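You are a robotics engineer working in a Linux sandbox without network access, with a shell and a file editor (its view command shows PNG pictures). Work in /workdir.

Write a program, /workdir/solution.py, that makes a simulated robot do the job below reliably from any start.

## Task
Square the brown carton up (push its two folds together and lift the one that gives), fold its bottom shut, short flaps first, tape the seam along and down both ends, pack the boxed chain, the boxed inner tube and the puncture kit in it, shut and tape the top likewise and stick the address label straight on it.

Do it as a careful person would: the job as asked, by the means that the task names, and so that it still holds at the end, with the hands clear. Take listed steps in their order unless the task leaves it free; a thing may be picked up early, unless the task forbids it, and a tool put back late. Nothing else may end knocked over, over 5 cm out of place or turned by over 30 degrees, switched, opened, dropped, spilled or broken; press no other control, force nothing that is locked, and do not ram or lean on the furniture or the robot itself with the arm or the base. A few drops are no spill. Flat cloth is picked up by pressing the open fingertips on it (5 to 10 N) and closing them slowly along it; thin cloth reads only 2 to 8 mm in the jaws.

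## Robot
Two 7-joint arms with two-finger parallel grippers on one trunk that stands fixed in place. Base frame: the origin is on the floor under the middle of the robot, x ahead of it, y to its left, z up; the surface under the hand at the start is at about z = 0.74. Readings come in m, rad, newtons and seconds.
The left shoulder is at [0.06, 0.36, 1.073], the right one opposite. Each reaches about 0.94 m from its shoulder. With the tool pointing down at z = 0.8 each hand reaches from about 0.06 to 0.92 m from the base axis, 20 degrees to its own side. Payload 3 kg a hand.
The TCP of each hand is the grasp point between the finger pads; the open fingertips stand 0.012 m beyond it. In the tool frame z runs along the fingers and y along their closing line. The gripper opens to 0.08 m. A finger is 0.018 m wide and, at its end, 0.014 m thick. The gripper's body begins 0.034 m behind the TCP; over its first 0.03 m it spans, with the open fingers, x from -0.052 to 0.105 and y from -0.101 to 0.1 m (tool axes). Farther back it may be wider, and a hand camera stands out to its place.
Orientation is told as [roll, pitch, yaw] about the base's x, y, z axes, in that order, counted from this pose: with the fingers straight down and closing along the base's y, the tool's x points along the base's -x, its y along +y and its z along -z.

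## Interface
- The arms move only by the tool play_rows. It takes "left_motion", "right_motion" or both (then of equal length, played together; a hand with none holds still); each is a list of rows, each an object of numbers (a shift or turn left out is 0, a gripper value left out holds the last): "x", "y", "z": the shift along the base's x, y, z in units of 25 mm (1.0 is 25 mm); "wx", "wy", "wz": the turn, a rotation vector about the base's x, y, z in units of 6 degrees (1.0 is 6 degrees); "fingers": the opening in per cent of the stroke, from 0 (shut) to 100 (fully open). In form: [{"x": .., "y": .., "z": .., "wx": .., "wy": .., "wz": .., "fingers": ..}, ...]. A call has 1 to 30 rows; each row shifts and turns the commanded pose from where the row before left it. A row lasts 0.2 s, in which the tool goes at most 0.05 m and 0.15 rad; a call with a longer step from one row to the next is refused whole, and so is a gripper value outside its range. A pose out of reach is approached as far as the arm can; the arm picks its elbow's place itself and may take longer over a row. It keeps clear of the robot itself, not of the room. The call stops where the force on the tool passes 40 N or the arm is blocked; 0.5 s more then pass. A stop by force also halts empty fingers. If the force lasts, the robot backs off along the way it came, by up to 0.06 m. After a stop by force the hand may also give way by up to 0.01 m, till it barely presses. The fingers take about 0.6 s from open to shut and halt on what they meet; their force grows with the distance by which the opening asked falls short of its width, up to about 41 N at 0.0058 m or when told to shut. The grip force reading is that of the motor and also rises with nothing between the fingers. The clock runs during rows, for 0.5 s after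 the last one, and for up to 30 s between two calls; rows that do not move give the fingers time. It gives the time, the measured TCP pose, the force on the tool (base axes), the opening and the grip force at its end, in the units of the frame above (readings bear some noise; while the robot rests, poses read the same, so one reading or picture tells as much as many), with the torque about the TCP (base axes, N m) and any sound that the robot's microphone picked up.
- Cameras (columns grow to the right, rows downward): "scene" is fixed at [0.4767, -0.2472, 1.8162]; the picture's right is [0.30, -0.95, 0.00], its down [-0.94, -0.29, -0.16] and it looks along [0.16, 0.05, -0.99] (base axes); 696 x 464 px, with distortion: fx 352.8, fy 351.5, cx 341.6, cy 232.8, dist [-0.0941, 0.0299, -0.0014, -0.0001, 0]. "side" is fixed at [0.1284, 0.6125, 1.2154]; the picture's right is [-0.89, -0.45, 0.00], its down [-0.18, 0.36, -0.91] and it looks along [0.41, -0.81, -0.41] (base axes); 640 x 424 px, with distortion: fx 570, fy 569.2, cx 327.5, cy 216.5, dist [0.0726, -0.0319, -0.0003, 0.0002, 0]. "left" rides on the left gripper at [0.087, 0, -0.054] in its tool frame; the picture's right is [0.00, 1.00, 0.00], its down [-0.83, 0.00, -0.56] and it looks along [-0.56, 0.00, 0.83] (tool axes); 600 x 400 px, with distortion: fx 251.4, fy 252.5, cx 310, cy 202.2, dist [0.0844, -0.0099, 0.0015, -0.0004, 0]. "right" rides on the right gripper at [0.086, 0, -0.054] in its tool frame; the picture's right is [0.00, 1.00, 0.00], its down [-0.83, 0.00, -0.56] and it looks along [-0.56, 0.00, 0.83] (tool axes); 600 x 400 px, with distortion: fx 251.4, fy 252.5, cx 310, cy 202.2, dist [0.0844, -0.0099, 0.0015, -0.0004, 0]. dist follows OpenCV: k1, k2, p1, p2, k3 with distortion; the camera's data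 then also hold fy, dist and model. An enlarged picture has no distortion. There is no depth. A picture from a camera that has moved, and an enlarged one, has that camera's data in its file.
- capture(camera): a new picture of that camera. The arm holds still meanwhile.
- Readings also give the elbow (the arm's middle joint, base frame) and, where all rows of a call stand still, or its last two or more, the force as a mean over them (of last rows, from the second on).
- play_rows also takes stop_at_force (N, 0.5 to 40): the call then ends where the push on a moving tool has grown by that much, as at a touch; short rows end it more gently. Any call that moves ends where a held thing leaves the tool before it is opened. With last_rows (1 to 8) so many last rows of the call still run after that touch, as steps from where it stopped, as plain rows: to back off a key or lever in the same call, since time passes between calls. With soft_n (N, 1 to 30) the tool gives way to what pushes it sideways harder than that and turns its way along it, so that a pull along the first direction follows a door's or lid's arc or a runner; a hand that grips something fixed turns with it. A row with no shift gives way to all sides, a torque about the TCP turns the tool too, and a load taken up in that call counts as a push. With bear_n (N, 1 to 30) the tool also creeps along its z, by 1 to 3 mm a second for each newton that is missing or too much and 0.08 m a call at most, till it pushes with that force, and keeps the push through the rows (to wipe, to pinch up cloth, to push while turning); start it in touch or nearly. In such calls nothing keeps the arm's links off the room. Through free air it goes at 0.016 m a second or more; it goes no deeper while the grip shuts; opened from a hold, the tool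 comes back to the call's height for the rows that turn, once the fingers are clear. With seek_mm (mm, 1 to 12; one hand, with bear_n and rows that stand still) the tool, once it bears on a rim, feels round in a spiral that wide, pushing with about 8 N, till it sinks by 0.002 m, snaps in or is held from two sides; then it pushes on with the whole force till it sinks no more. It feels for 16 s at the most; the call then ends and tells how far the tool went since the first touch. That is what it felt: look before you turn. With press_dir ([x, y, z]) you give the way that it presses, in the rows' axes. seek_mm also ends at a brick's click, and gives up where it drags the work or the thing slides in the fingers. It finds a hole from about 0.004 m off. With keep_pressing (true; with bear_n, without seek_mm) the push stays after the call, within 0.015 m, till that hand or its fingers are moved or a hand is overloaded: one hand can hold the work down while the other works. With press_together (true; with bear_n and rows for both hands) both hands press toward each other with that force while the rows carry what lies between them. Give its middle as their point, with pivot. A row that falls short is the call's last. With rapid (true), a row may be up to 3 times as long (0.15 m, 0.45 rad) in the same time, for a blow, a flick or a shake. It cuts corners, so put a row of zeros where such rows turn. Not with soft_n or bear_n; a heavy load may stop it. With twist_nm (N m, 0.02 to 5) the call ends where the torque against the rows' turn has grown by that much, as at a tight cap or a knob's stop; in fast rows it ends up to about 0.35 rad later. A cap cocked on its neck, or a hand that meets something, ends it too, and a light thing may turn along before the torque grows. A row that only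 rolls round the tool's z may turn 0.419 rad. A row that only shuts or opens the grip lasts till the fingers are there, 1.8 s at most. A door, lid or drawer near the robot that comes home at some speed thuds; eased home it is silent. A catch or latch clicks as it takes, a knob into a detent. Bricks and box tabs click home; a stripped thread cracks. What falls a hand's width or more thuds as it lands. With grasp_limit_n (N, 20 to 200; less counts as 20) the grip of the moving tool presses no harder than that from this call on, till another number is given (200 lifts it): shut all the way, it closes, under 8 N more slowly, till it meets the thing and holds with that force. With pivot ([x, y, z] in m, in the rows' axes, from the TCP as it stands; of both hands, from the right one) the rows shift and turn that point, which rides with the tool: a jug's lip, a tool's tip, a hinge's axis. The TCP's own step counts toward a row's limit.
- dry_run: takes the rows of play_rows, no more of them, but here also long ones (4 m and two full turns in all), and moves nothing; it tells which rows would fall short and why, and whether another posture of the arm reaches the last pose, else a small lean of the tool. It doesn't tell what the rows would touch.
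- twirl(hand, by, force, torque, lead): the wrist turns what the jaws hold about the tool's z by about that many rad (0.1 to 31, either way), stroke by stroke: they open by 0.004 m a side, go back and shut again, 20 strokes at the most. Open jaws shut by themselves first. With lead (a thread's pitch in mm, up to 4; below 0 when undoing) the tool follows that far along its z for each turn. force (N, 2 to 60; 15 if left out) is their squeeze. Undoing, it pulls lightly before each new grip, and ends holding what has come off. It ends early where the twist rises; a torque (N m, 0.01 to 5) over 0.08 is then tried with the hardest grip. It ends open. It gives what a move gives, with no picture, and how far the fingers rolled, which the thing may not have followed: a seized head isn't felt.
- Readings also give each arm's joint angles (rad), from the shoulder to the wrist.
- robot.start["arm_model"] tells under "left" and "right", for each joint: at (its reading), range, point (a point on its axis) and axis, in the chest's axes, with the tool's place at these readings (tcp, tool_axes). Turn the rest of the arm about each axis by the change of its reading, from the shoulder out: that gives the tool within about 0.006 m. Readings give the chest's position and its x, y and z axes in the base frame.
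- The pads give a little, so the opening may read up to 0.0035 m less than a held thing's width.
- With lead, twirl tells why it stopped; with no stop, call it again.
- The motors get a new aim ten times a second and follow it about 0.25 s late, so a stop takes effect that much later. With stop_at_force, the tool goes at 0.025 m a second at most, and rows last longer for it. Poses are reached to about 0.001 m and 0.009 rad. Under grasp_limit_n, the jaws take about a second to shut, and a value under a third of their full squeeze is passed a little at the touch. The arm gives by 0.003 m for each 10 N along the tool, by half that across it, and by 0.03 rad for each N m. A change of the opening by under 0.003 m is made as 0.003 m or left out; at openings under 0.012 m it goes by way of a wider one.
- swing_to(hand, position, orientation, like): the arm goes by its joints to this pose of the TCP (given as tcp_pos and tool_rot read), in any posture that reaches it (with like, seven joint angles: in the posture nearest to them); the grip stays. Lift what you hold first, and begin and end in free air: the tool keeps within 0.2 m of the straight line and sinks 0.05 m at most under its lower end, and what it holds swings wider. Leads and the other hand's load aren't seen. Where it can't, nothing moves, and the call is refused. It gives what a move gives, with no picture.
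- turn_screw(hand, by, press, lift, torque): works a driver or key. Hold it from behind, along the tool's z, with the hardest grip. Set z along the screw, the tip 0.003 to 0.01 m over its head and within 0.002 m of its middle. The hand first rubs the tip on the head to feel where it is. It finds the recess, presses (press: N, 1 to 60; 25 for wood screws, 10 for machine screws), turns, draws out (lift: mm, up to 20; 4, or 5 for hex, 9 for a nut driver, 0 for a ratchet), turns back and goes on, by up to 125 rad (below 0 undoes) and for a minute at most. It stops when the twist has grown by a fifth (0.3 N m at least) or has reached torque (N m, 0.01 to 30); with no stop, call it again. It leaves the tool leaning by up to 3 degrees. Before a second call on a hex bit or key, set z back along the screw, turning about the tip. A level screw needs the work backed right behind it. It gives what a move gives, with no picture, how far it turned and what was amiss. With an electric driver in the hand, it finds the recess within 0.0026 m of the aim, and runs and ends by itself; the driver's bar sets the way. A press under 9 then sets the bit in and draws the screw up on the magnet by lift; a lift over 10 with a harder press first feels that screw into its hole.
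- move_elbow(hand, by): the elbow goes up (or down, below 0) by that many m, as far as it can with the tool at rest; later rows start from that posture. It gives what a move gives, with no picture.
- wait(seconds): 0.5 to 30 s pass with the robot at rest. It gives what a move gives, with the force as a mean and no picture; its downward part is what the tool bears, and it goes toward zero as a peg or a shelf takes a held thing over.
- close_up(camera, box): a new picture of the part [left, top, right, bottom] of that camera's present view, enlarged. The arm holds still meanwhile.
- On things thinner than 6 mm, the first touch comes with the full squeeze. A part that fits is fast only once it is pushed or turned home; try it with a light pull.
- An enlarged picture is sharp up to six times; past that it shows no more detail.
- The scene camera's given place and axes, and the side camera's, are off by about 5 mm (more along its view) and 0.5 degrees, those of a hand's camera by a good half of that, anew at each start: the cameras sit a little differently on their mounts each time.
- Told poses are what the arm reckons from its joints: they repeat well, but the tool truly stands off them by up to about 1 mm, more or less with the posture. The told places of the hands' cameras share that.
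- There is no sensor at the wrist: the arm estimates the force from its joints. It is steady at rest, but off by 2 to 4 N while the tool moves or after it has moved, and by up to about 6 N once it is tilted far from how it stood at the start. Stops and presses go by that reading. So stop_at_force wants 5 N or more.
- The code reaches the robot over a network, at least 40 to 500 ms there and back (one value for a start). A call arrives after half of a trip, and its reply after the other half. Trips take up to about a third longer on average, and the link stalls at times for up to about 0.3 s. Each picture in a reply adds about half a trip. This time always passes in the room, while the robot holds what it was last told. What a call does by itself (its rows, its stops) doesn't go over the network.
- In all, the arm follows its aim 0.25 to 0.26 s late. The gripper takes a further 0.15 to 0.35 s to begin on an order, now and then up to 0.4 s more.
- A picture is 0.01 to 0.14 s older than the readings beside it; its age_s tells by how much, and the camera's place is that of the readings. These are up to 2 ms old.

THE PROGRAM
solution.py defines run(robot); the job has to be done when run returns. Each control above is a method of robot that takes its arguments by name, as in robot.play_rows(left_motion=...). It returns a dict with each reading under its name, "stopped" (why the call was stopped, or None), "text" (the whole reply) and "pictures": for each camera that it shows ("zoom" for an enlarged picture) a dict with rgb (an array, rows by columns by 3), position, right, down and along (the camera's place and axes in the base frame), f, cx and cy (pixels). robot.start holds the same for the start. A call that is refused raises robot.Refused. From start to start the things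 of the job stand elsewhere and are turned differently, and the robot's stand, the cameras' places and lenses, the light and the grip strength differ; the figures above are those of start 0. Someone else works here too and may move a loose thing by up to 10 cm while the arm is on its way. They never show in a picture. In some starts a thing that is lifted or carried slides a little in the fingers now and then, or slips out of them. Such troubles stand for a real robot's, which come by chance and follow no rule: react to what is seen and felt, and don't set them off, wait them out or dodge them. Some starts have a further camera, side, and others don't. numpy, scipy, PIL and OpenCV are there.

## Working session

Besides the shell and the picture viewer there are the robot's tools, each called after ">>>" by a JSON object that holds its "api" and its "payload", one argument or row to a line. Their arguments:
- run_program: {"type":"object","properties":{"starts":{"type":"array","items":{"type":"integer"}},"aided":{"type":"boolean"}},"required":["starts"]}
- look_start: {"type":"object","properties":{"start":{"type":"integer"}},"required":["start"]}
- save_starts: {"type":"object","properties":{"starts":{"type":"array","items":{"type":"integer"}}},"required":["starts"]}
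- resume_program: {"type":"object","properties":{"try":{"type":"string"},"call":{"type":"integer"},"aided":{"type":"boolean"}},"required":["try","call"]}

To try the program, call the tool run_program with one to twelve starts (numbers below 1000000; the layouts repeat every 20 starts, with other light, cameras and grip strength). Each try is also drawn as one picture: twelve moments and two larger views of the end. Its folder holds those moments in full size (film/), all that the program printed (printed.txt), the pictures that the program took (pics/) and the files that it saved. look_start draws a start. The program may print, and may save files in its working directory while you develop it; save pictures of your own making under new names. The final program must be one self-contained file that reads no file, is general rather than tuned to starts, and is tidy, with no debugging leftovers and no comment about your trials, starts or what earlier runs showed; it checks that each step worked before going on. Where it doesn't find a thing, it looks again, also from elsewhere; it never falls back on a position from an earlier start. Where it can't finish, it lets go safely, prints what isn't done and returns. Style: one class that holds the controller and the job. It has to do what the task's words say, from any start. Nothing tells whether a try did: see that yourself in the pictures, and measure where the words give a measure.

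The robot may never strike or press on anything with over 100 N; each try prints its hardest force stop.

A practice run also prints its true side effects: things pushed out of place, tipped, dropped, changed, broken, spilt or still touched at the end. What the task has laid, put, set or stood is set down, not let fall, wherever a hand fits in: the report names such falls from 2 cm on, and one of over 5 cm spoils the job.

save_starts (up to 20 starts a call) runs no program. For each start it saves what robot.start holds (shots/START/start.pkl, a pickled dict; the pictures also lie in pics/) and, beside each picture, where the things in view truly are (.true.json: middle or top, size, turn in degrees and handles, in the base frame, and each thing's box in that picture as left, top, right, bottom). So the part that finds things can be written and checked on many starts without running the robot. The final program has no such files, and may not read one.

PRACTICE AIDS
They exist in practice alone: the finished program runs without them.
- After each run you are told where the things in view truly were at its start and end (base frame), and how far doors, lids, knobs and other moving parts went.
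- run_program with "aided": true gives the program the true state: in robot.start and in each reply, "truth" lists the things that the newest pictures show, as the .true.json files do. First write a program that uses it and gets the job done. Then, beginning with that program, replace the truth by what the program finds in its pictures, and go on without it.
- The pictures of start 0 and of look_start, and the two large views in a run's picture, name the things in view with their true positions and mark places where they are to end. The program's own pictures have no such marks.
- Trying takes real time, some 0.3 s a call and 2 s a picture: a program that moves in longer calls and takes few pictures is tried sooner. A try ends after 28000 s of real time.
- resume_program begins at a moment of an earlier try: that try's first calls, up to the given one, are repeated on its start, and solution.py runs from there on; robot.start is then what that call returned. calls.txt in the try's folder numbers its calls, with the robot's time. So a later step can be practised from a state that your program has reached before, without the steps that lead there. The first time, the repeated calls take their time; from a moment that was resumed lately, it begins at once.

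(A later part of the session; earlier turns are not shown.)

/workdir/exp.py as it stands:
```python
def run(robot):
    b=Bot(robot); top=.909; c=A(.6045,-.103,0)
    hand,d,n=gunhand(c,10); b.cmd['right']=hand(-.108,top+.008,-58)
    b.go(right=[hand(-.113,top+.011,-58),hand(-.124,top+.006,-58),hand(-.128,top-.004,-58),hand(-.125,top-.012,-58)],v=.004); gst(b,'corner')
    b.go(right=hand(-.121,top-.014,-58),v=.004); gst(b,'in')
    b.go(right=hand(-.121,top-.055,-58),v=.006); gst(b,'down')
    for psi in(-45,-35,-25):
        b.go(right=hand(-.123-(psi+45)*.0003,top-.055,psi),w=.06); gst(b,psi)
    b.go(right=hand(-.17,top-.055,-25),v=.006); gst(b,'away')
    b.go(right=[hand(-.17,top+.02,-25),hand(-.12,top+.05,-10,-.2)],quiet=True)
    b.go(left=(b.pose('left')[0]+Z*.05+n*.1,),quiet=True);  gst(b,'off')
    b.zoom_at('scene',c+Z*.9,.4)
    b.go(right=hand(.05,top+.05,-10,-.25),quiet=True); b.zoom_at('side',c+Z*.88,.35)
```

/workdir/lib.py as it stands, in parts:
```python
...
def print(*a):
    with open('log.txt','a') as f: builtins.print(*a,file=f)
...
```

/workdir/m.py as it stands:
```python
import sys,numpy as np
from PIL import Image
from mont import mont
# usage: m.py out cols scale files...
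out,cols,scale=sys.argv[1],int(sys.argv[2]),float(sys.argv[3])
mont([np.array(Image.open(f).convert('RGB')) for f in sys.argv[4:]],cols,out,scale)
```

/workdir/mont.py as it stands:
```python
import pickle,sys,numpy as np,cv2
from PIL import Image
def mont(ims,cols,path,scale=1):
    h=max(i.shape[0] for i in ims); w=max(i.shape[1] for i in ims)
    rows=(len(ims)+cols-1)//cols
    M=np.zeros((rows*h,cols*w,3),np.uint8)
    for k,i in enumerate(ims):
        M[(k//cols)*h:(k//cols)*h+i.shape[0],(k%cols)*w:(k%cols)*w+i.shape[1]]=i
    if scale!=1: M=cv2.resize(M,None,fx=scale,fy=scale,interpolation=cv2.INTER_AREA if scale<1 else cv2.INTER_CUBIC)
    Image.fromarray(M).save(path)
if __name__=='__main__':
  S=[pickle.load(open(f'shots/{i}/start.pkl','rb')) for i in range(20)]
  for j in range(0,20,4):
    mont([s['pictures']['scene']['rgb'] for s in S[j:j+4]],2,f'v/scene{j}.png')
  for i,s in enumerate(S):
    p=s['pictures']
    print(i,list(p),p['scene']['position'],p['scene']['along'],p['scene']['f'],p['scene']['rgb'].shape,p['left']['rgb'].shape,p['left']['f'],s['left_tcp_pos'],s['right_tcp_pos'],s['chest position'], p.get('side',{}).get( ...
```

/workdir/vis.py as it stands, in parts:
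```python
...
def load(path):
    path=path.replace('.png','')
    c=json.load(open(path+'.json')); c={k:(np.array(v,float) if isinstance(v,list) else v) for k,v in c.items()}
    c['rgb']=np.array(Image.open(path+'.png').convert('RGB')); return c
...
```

View /workdir/v/a.png

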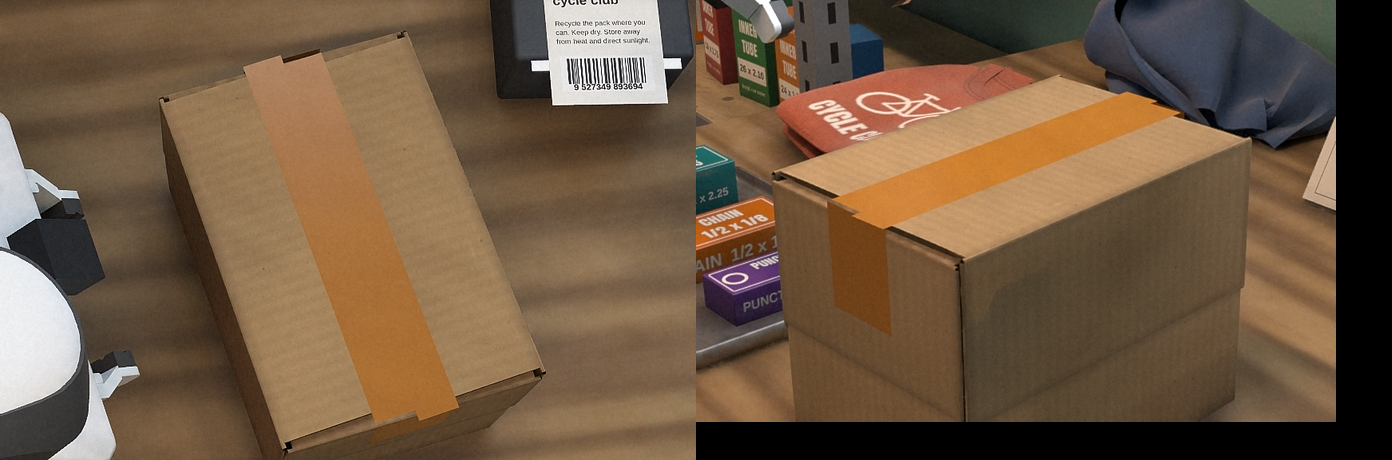

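```bash
cd /workdir
ls runs/00[2-6]*/pics/*zoom.png | head -20
```

```text
runs/002_start0/pics/001_zoom.png
runs/002_start0/pics/002_zoom.png
runs/002_start0/pics/003_zoom.png
runs/002_start0/pics/004_zoom.png
runs/002_start0/pics/005_zoom.png
runs/002_start0/pics/006_zoom.png
runs/004_start9/pics/006_zoom.png
runs/004_start9/pics/009_zoom.png
runs/004_start9/pics/012_zoom.png
runs/004_start9/pics/017_zoom.png
runs/004_start9/pics/023_zoom.png
runs/004_start9/pics/029_zoom.png
runs/005_start9/pics/004_zoom.png
runs/005_start9/pics/005_zoom.png
runs/005_start9/pics/007_zoom.png
runs/005_start9/pics/008_zoom.png
runs/005_start9/pics/011_zoom.png
runs/005_start9/pics/014_zoom.png
runs/006_start9/pics/008_zoom.png
runs/006_start9/pics/016_zoom.png
```

```bash
cd /workdir && ls && cat lib.py && cat mk.sh z.sh
```

```text
cur_start
e.tmp
exp.py
lib.py
m.py
mk.sh
mont.py
pics
runs
shots
solution.py
start0
v
vis.py
z.sh
import numpy as np, json, math
from scipy.spatial.transform import Rotation as Rot, Slerp
import builtins
def print(*a):
    with open('log.txt','a') as f: builtins.print(*a,file=f)
R0=np.diag([-1.,1,-1])
A=lambda *a: np.array(a,float)
rad=math.radians
def rot(axis,deg):
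    axis=np.asarray(axis,float); return Rot.from_rotvec(axis/np.linalg.norm(axis)*rad(deg)).as_matrix()
X,Y,Z=np.eye(3)
def unit(v): v=np.asarray(v,float); return v/np.linalg.norm(v)
def frame(z,x):
    z=unit(z); x=np.asarray(x,float); x=unit(x-z*(x@z)); return np.column_stack([x,np.cross(z,x),z])
def down(yaw=0): return rot(Z,yaw)@R0
class Bot:
    def __init__(s,robot):
        s.r=robot; s.last=dict(robot.start); s.truth={}; s.note(robot.start)
        s.cmd={h:s.pose(h) for h in('left','right')}
    def note(s,r):
        s.last.update(r)
        for t in r.get('truth',[]) or []: s.truth[t['name']]=t
        return r
    def pose(s,h):
        return np.array(s.last[h+'_tcp_pos'],float),Rot.from_euler('xyz',s.last[h+'_tool_rot']).as_matrix()@R0
    def rows(s,h,wps,v,w,n=None):
        pass
    def go(s,left=None,right=None,v=0.03,w=0.12,quiet=False,base='cmd',**kw):
        """left/right: list of (p,R,fingers) waypoints (None keeps)"""
        W={h:(x if isinstance(x,list) else [x]) for h,x in(('left',left),('right',right)) if x is not None}
        n=max(len(x) for x in W.values())
        cur={h:(s.pose(h) if base=='meas' else s.cmd[h]) for h in W}
        rows={h:[] for h in W}
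        for i in range(n):
            seg={};k=1
            for h in W:
                wp=W[h][i] if i<len(W[h]) else (None,None)
                p=cur[h][0] if wp[0] is None else np.asarray(wp[0],float); R=cur[h][1] if len(wp)<2 or wp[1] is None else wp[1]
                f=wp[2] if len(wp)>2 else None
                d=p-cur[h][0]; rv=Rot.from_matrix(R@cur[h][1].T).as_rotvec()
                k=max(k,math.ceil(np.linalg.norm(d)/v-1e-6),math.ceil(np.linalg.norm(rv)/w-1e-6))
                seg[h]=(d,rv,f); cur[h]=(p,R)
            for h,(d,rv,f) in seg.items():
                for j in range(k):
                    r=dict(zip(('x','y','z'),map(float,d/k/0.025)))|dict(zip(('wx','wy','wz'),map(float,np.degrees(rv)/k/6)))
                    if f is not None: r['fingers']=float(f)
                    rows[h].append(r)
        N=len(next(iter(rows.values())))
        for i in range(0,N,30):
            r=s.note(s.r.play_rows(**{h+'_motion':x[i:i+30] for h,x in rows.items()},**kw))
            if r['stopped']:
                print('STOP',r['stopped'][:75]); break
        for h in W:
            s.cmd[h]=s.pose(h) if r['stopped'] or 'bear_n' in kw or 'soft_n' in kw else cur[h]
            p,R=s.pose(h); e=p-cur[h][0]; a=np.degrees(Rot.from_matrix(R@cur[h][1].T).magnitude())
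            if not quiet or np.linalg.norm(e)>0.004 or a>2: print(f"t{r['time']:.0f} {h[0]} p{np.round(p,4)} err{np.round(e*1000,1)} {a:.1f}d F{r[h+'_force']} gap{r[h+'_finger_gap']} q{np.round(r[h+'_joint angles'],2)}")
        return r
    def grip(s,h,f,n=4,**kw):
        return s.note(s.r.play_rows(**{h+'_motion':[{'fingers':f}]*n},**kw))
    def swing(s,h,p,R,like=None):
        o=Rot.from_matrix(R@R0.T).as_euler('xyz')
        kw={} if like is None else {'like':[float(x) for x in like]}
        r=s.note(s.r.swing_to(hand=h,position=[float(x) for x in p],orientation=[float(x) for x in o],**kw))
        s.cmd[h]=s.pose(h)
        print(f"t{r['time']:.0f} swing {h[0]} p{r[h+'_tcp_pos']} q{np.round(r[h+'_joint angles'],2)} {r['stopped']}")
        return r
    def cap(s,c): return s.note(s.r.capture(camera=c))['pictures'][c]
    def zoom(s,c,box): return s.note(s.r.close_up(camera=c,box=[int(b) for b in box]))['pictures']['zoom']
    def zoom_at(s,c,P,size):
        cam=s.robot_cam(c); d=np.asarray(P)-cam['position']; z=d@cam['along']
        u=cam['cx']+cam['f']*(d@cam['right'])/z; v=cam['cy']+cam['f']*(d@cam['down'])/z; w=cam['f']*size/z/2
        H,W_=cam['rgb'].shape[:2]; w=min(w,W_/2-1); hh=w*H/W_
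        u=np.clip(u,w,W_-w); v=np.clip(v,hh,H-hh)
        return s.zoom(c,[u-w,v-hh,u+w,v+hh])
    def robot_cam(s,c):
        if c in ('scene','side'): return FIXED[c]
        p,R=s.pose(c)
        return dict(position=p+R@A(.087,0,-.054),right=R@Y,down=R@A(-.83,0,-.56),along=R@A(-.56,0,.83),f=251.4,cx=310,cy=202,rgb=np.zeros((400,600)))
    def state(s,tag=''):
        T=s.last.get('truth') or []
        o=[]
        for t in T:
            n=t['name'].replace('brown carton','C')
            if 'now' in t: o.append(f"{n[2]}{n.split()[2][0].upper()}{t['now']:.0f}")
            elif n in('C','red tape gun'): o.append(f"{n}@{t['centre']} y{t['yaw']} t{t['tilt']}")
        print(tag,' '.join(sorted(o)))
FIXED={}
def lookpose(cam,along,up):
    R=frame(along,up)@rot(Y,34.1); return np.asarray(cam)-R@A(.087,0,-.054),R
def gunhand(c,yaw,G=None):
    d=rot(Z,yaw)@X; n=np.cross(Z,d); Rg=R0; pg=A(-.04,-.0178,.027)-A(.1418,-.0481,.029)
    def hand(s,z,psi,lat=0):
        Gw=rot(n,psi)@np.column_stack([-Z,d,-n]); return c+d*s+n*lat+Z*z+Gw@pg,Gw@Rg
    return hand,d,n
def gst(b,tag):
    r=b.note(b.r.wait(seconds=.5)); g=b.truth['red tape gun']; t=b.truth
    print(tag,'F',r['right_force'],'T',r['right_torque'],'L',r['left_force'],'gap',r['right_finger_gap'],'C',t['brown carton']['centre'],t['brown carton']['yaw'],[x['now'] for k,x in t.items() if ('front' in k or 'back' in k) and 'flap' in k],[x for x in r['truth'] if 'tape' in x['name'] and 'gun' not in x['name']],[k for k in r if 'sound' in k or 'hear' in k])
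#!/bin/bash
# usage: mk.sh  (experiment on stdin)
cd /workdir; cat > exp.py
python3 - <<'P'
import pickle,sys,os,numpy as np
lib=open('lib.py').read()
st=int(open('cur_start').read())
s=pickle.load(open(f'shots/{st}/start.pkl','rb'))['pictures']
fx=''
for c in('scene','side'):
    d=s[c]; fx+=f"FIXED['{c}']=dict(position=A{tuple(map(float,d['position']))},right=A{tuple(map(float,d['right']))},down=A{tuple(map(float,d['down']))},along=A{tuple(map(float,d['along']))},f={d['f']},cx={d['cx']},cy={d['cy']},rgb=np.zeros({d['rgb'].shape[:2]}))\n"
src=lib+fx+open('exp.py').read()
compile(src,'s','exec')
open('solution.py','w').write(src)
P
#!/bin/bash
cd /workdir; d=$(ls -d runs/* | tail -1); f=$(ls $d/pics/*zoom.png 2>/dev/null | tail -${3:-6}); [ -n "$f" ] && python3 m.py v/a.png ${1:-2} ${2:-1} $f; echo $d $(date +%T); cat $d/log.txt
```

```bash
cd /workdir && ls runs runs/002_start0/pics && cat vis.py m.py
```

```text
runs:
002_start0
003_start9
004_start9
005_start9
006_start9
007_start14
008_start14
009_start14
010_start14
011_start14
012_start14
013_start14
014_start14
015_start14
016_start14
017_start14
018_start14
019_start14
020_start14
021_start14
022_start14
023_start14
024_start14
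025_start14
026_start14
027_start14
028_start14
029_start14
030_start14

runs/002_start0/pics:
000_left.json
000_left.png
000_right.json
000_right.png
000_scene.json
000_scene.png
000_side.json
000_side.png
001_zoom.json
001_zoom.png
002_zoom.json
002_zoom.png
003_zoom.json
003_zoom.png
004_zoom.json
004_zoom.png
005_zoom.json
005_zoom.png
006_zoom.json
006_zoom.png
008_right.json
008_right.png
009_scene.json
009_scene.png
import json,numpy as np,cv2
from PIL import Image
def load(path):
    path=path.replace('.png','')
    c=json.load(open(path+'.json')); c={k:(np.array(v,float) if isinstance(v,list) else v) for k,v in c.items()}
    c['rgb']=np.array(Image.open(path+'.png').convert('RGB')); return c
def Kd(c): return np.array([[c['f'],0,c['cx']],[0,c.get('fy',c['f']),c['cy']],[0,0,1.]]),np.array(c.get('dist',np.zeros(5)),float)
def ray(c,u,v):
    K,D=Kd(c); x,y=cv2.undistortPoints(np.array([[[u,v]]],float),K,D)[0,0]
    d=c['right']*x+c['down']*y+c['along']; return d/np.linalg.norm(d)
def onz(c,u,v,z):
    d=ray(c,u,v); return c['position']+d*(z-c['position'][2])/d[2]
def tri(obs):
    M=np.zeros((3,3));b=np.zeros(3)
    for c,u,v in obs:
        d=ray(c,u,v); P=np.eye(3)-np.outer(d,d); M+=P;b+=P@c['position']
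    return np.linalg.solve(M,b)
def proj(c,P):
    P=np.asarray(P,float); d=P.reshape(-1,3)-c['position']; z=d@c['along']; x=d@c['right']/z;y=d@c['down']/z
    K,D=Kd(c); r=x*x+y*y; k=1+D[0]*r+D[1]*r*r+D[4]*r**3
    xx=x*k+2*D[2]*x*y+D[3]*(r+2*x*x); yy=y*k+D[2]*(r+2*y*y)+2*D[3]*x*y
    return np.stack([xx*K[0,0]+K[0,2],yy*K[1,1]+K[1,2]],-1).reshape(P.shape[:-1]+(2,))
def ortho(c,x0,x1,y0,y1,z,res):
    xs=np.arange(x1,x0,-res); ys=np.arange(y1,y0,-res)
    P=np.stack(np.broadcast_arrays(xs[:,None],ys[None,:],z),-1); uv=proj(c,P).astype(np.float32)
    return cv2.remap(c['rgb'],uv[...,0],uv[...,1],cv2.INTER_LINEAR)
import sys,numpy as np
from PIL import Image
from mont import mont
# usage: m.py out cols scale files...
out,cols,scale=sys.argv[1],int(sys.argv[2]),float(sys.argv[3])
mont([np.array(Image.open(f).convert('RGB')) for f in sys.argv[4:]],cols,out,scale)
```

```bash
cd /workdir && python3 m.py v/a.png 2 1 runs/002_start0/pics/00[1-6]_zoom.png
```

```text
(no output)
```

View /workdir/v/a.png

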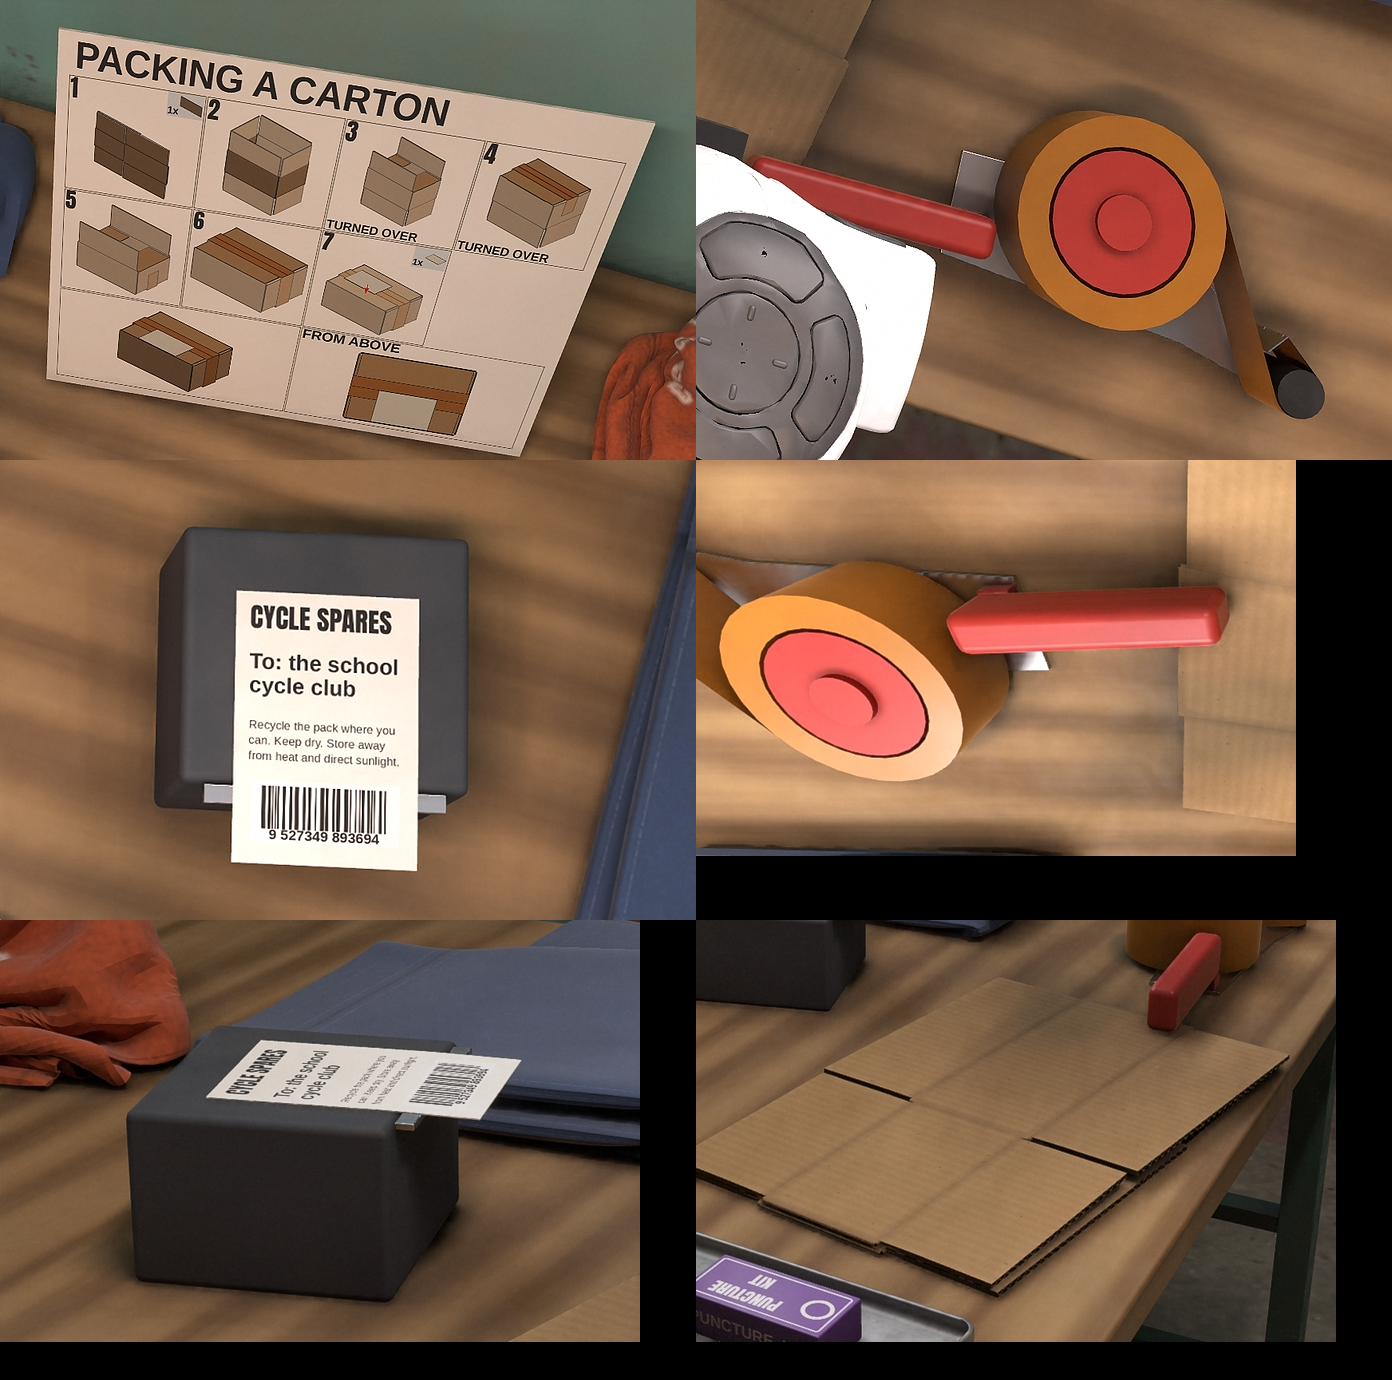

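View /workdir/start0/pics/000_scene.png

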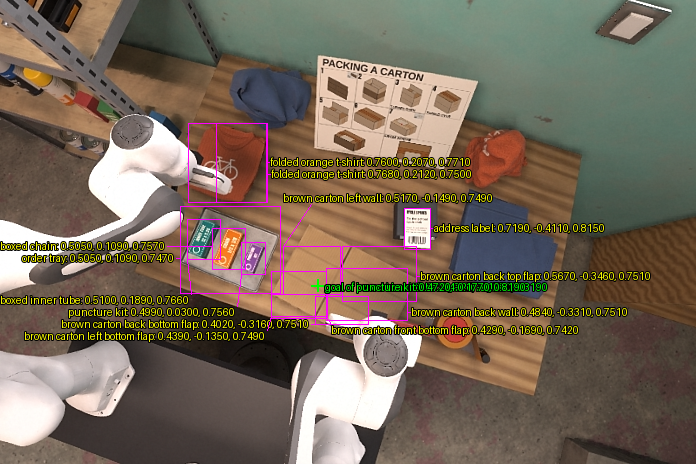

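```bash
cd /workdir && python3 -c "
import json
d=json.load(open('shots/14/pics/000_scene.true.json'))
print(d.keys())
for t in d['things']: print(t)
for k in d:
    if k!='things': print(k,d[k])
"; ls shots/14/pics; cat start0/pics/000_scene.json | head -50
```

```text
dict_keys(['time_s', 'things'])
{'name': 'brown carton', 'centre': [0.569, -0.099, 0.742], 'size': [0.22, 0.091, 0.004], 'yaw': -86.0, 'tilt': 0, 'foot_top_z': [0.74, 0.744]}
{'name': 'boxed chain', 'centre': [0.553, 0.209, 0.757], 'size': [0.115, 0.052, 0.026], 'yaw': 4.0, 'tilt': 0, 'foot_top_z': [0.744, 0.77], 'box': [242, 274, 271, 326]}
{'name': 'brown carton inside', 'top': [0.53, -0.102, 0.819], 'size': [0.208, 0.138], 'yaw': -86.0}
{'name': 'boxed inner tube', 'centre': [0.547, 0.289, 0.766], 'size': [0.11, 0.045, 0.045], 'yaw': 4.0, 'tilt': 0, 'foot_top_z': [0.744, 0.789], 'box': [218, 311, 237, 333]}
{'name': 'puncture kit', 'centre': [0.56, 0.129, 0.756], 'size': [0.085, 0.04, 0.024], 'yaw': 4.0, 'tilt': 0, 'foot_top_z': [0.744, 0.768], 'box': [276, 272, 299, 312]}
{'name': 'address label', 'centre': [0.744, -0.305, 0.815], 'size': [0.076, 0.114, 0.0], 'yaw': -98.0, 'tilt': 0, 'foot_top_z': [0.814, 0.816], 'box': [433, 165, 464, 199]}
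{'name': 'brown carton back wall', 'centre': [0.579, -0.249, 0.751], 'moves': 'turns', 'axis': [-1.0, -0.06, 0.0], 'pivot': [0.586, -0.359, 0.748], 'now': 178.0, 'shut_open': [90.0, 0.0], 'box': [390, 241, 455, 289]}
{'name': 'brown carton back top flap', 'centre': [0.663, -0.244, 0.751], 'handles': [[0.692, -0.242, 0.751]], 'moves': 'turns', 'axis': [-0.06, 1.0, 0.0], 'pivot': [0.624, -0.246, 0.751], 'now': 0.0, 'shut_open': [90.0, 0.0], 'box': [384, 217, 447, 252]}
{'name': 'brown carton right wall', 'centre': [0.581, -0.284, 0.744], 'moves': 'turns', 'axis': [-1.0, -0.06, 0.0], 'pivot': [0.576, -0.209, 0.743], 'now': 2.0, 'shut_open': [90.0, 0.0]}
{'name': 'brown carton right top flap', 'centre': [0.661, -0.279, 0.744], 'handles': [[0.691, -0.277, 0.744]], 'moves': 'turns', 'axis': [0.06, -1.0, 0.03], 'pivot': [0.623, -0.281, 0.744], 'now': 0.0, 'shut_open': [90.0, 0.0]}
{'name': 'brown carton back bottom flap', 'centre': [0.495, -0.254, 0.751], 'handles': [[0.468, -0.292, 0.751]], 'moves': 'turns', 'axis': [0.06, -1.0, 0.0], 'pivot': [0.533, -0.252, 0.751], 'now': 0.0, 'shut_open': [90.0, 0.0], 'box': [401, 274, 491, 318]}
{'name': 'order tray', 'centre': [0.553, 0.209, 0.747], 'size': [0.26, 0.19, 0.014], 'yaw': -86.0, 'tilt': 0, 'foot_top_z': [0.74, 0.754], 'box': [208, 252, 315, 351]}
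{'name': 'brown carton right bottom flap', 'centre': [0.501, -0.289, 0.744], 'handles': [[0.47, -0.267, 0.743]], 'moves': 'turns', 'axis': [-0.06, 1.0, -0.03], 'pivot': [0.539, -0.287, 0.744], 'now': -0.0, 'shut_open': [90.0, 0.0]}
{'name': 'label feeder', 'centre': [0.769, -0.309, 0.777], 'size': [0.12, 0.118, 0.075], 'yaw': -98.0, 'tilt': 0, 'foot_top_z': [0.74, 0.815], 'box': [419, 156, 471, 207]}
{'name': 'brown carton front top flap', 'centre': [0.653, -0.094, 0.742], 'handles': [[0.683, -0.092, 0.742]], 'moves': 'turns', 'axis': [0.06, -1.0, 0.0], 'pivot': [0.615, -0.096, 0.742], 'now': 0.0, 'shut_open': [90.0, 0.0], 'box': [327, 225, 391, 261]}
{'name': 'brown carton left wall', 'centre': [0.567, -0.064, 0.749], 'moves': 'turns', 'axis': [-1.0, -0.06, 0.0], 'pivot': [0.572, -0.139, 0.749], 'now': 2.0, 'shut_open': [90.0, 0.0], 'box': [332, 254, 400, 301]}
time_s 0.0
000_left.json
000_left.png
000_left.true.json
000_right.json
000_right.png
000_right.true.json
000_scene.json
000_scene.png
000_scene.true.json
000_side.json
000_side.png
000_side.true.json
{"position": [0.4767, -0.2472, 1.8162], "right": [0.2989, -0.9543, 0.0], "down": [-0.9413, -0.2949, -0.1644], "along": [0.1569, 0.0492, -0.9864], "f": 352.8, "cx": 341.6, "cy": 232.8, "fy": 351.5, "dist": [-0.0941, 0.0299, -0.0014, -0.0001, 0], "model": "radial", "age_s": 0.051}
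```

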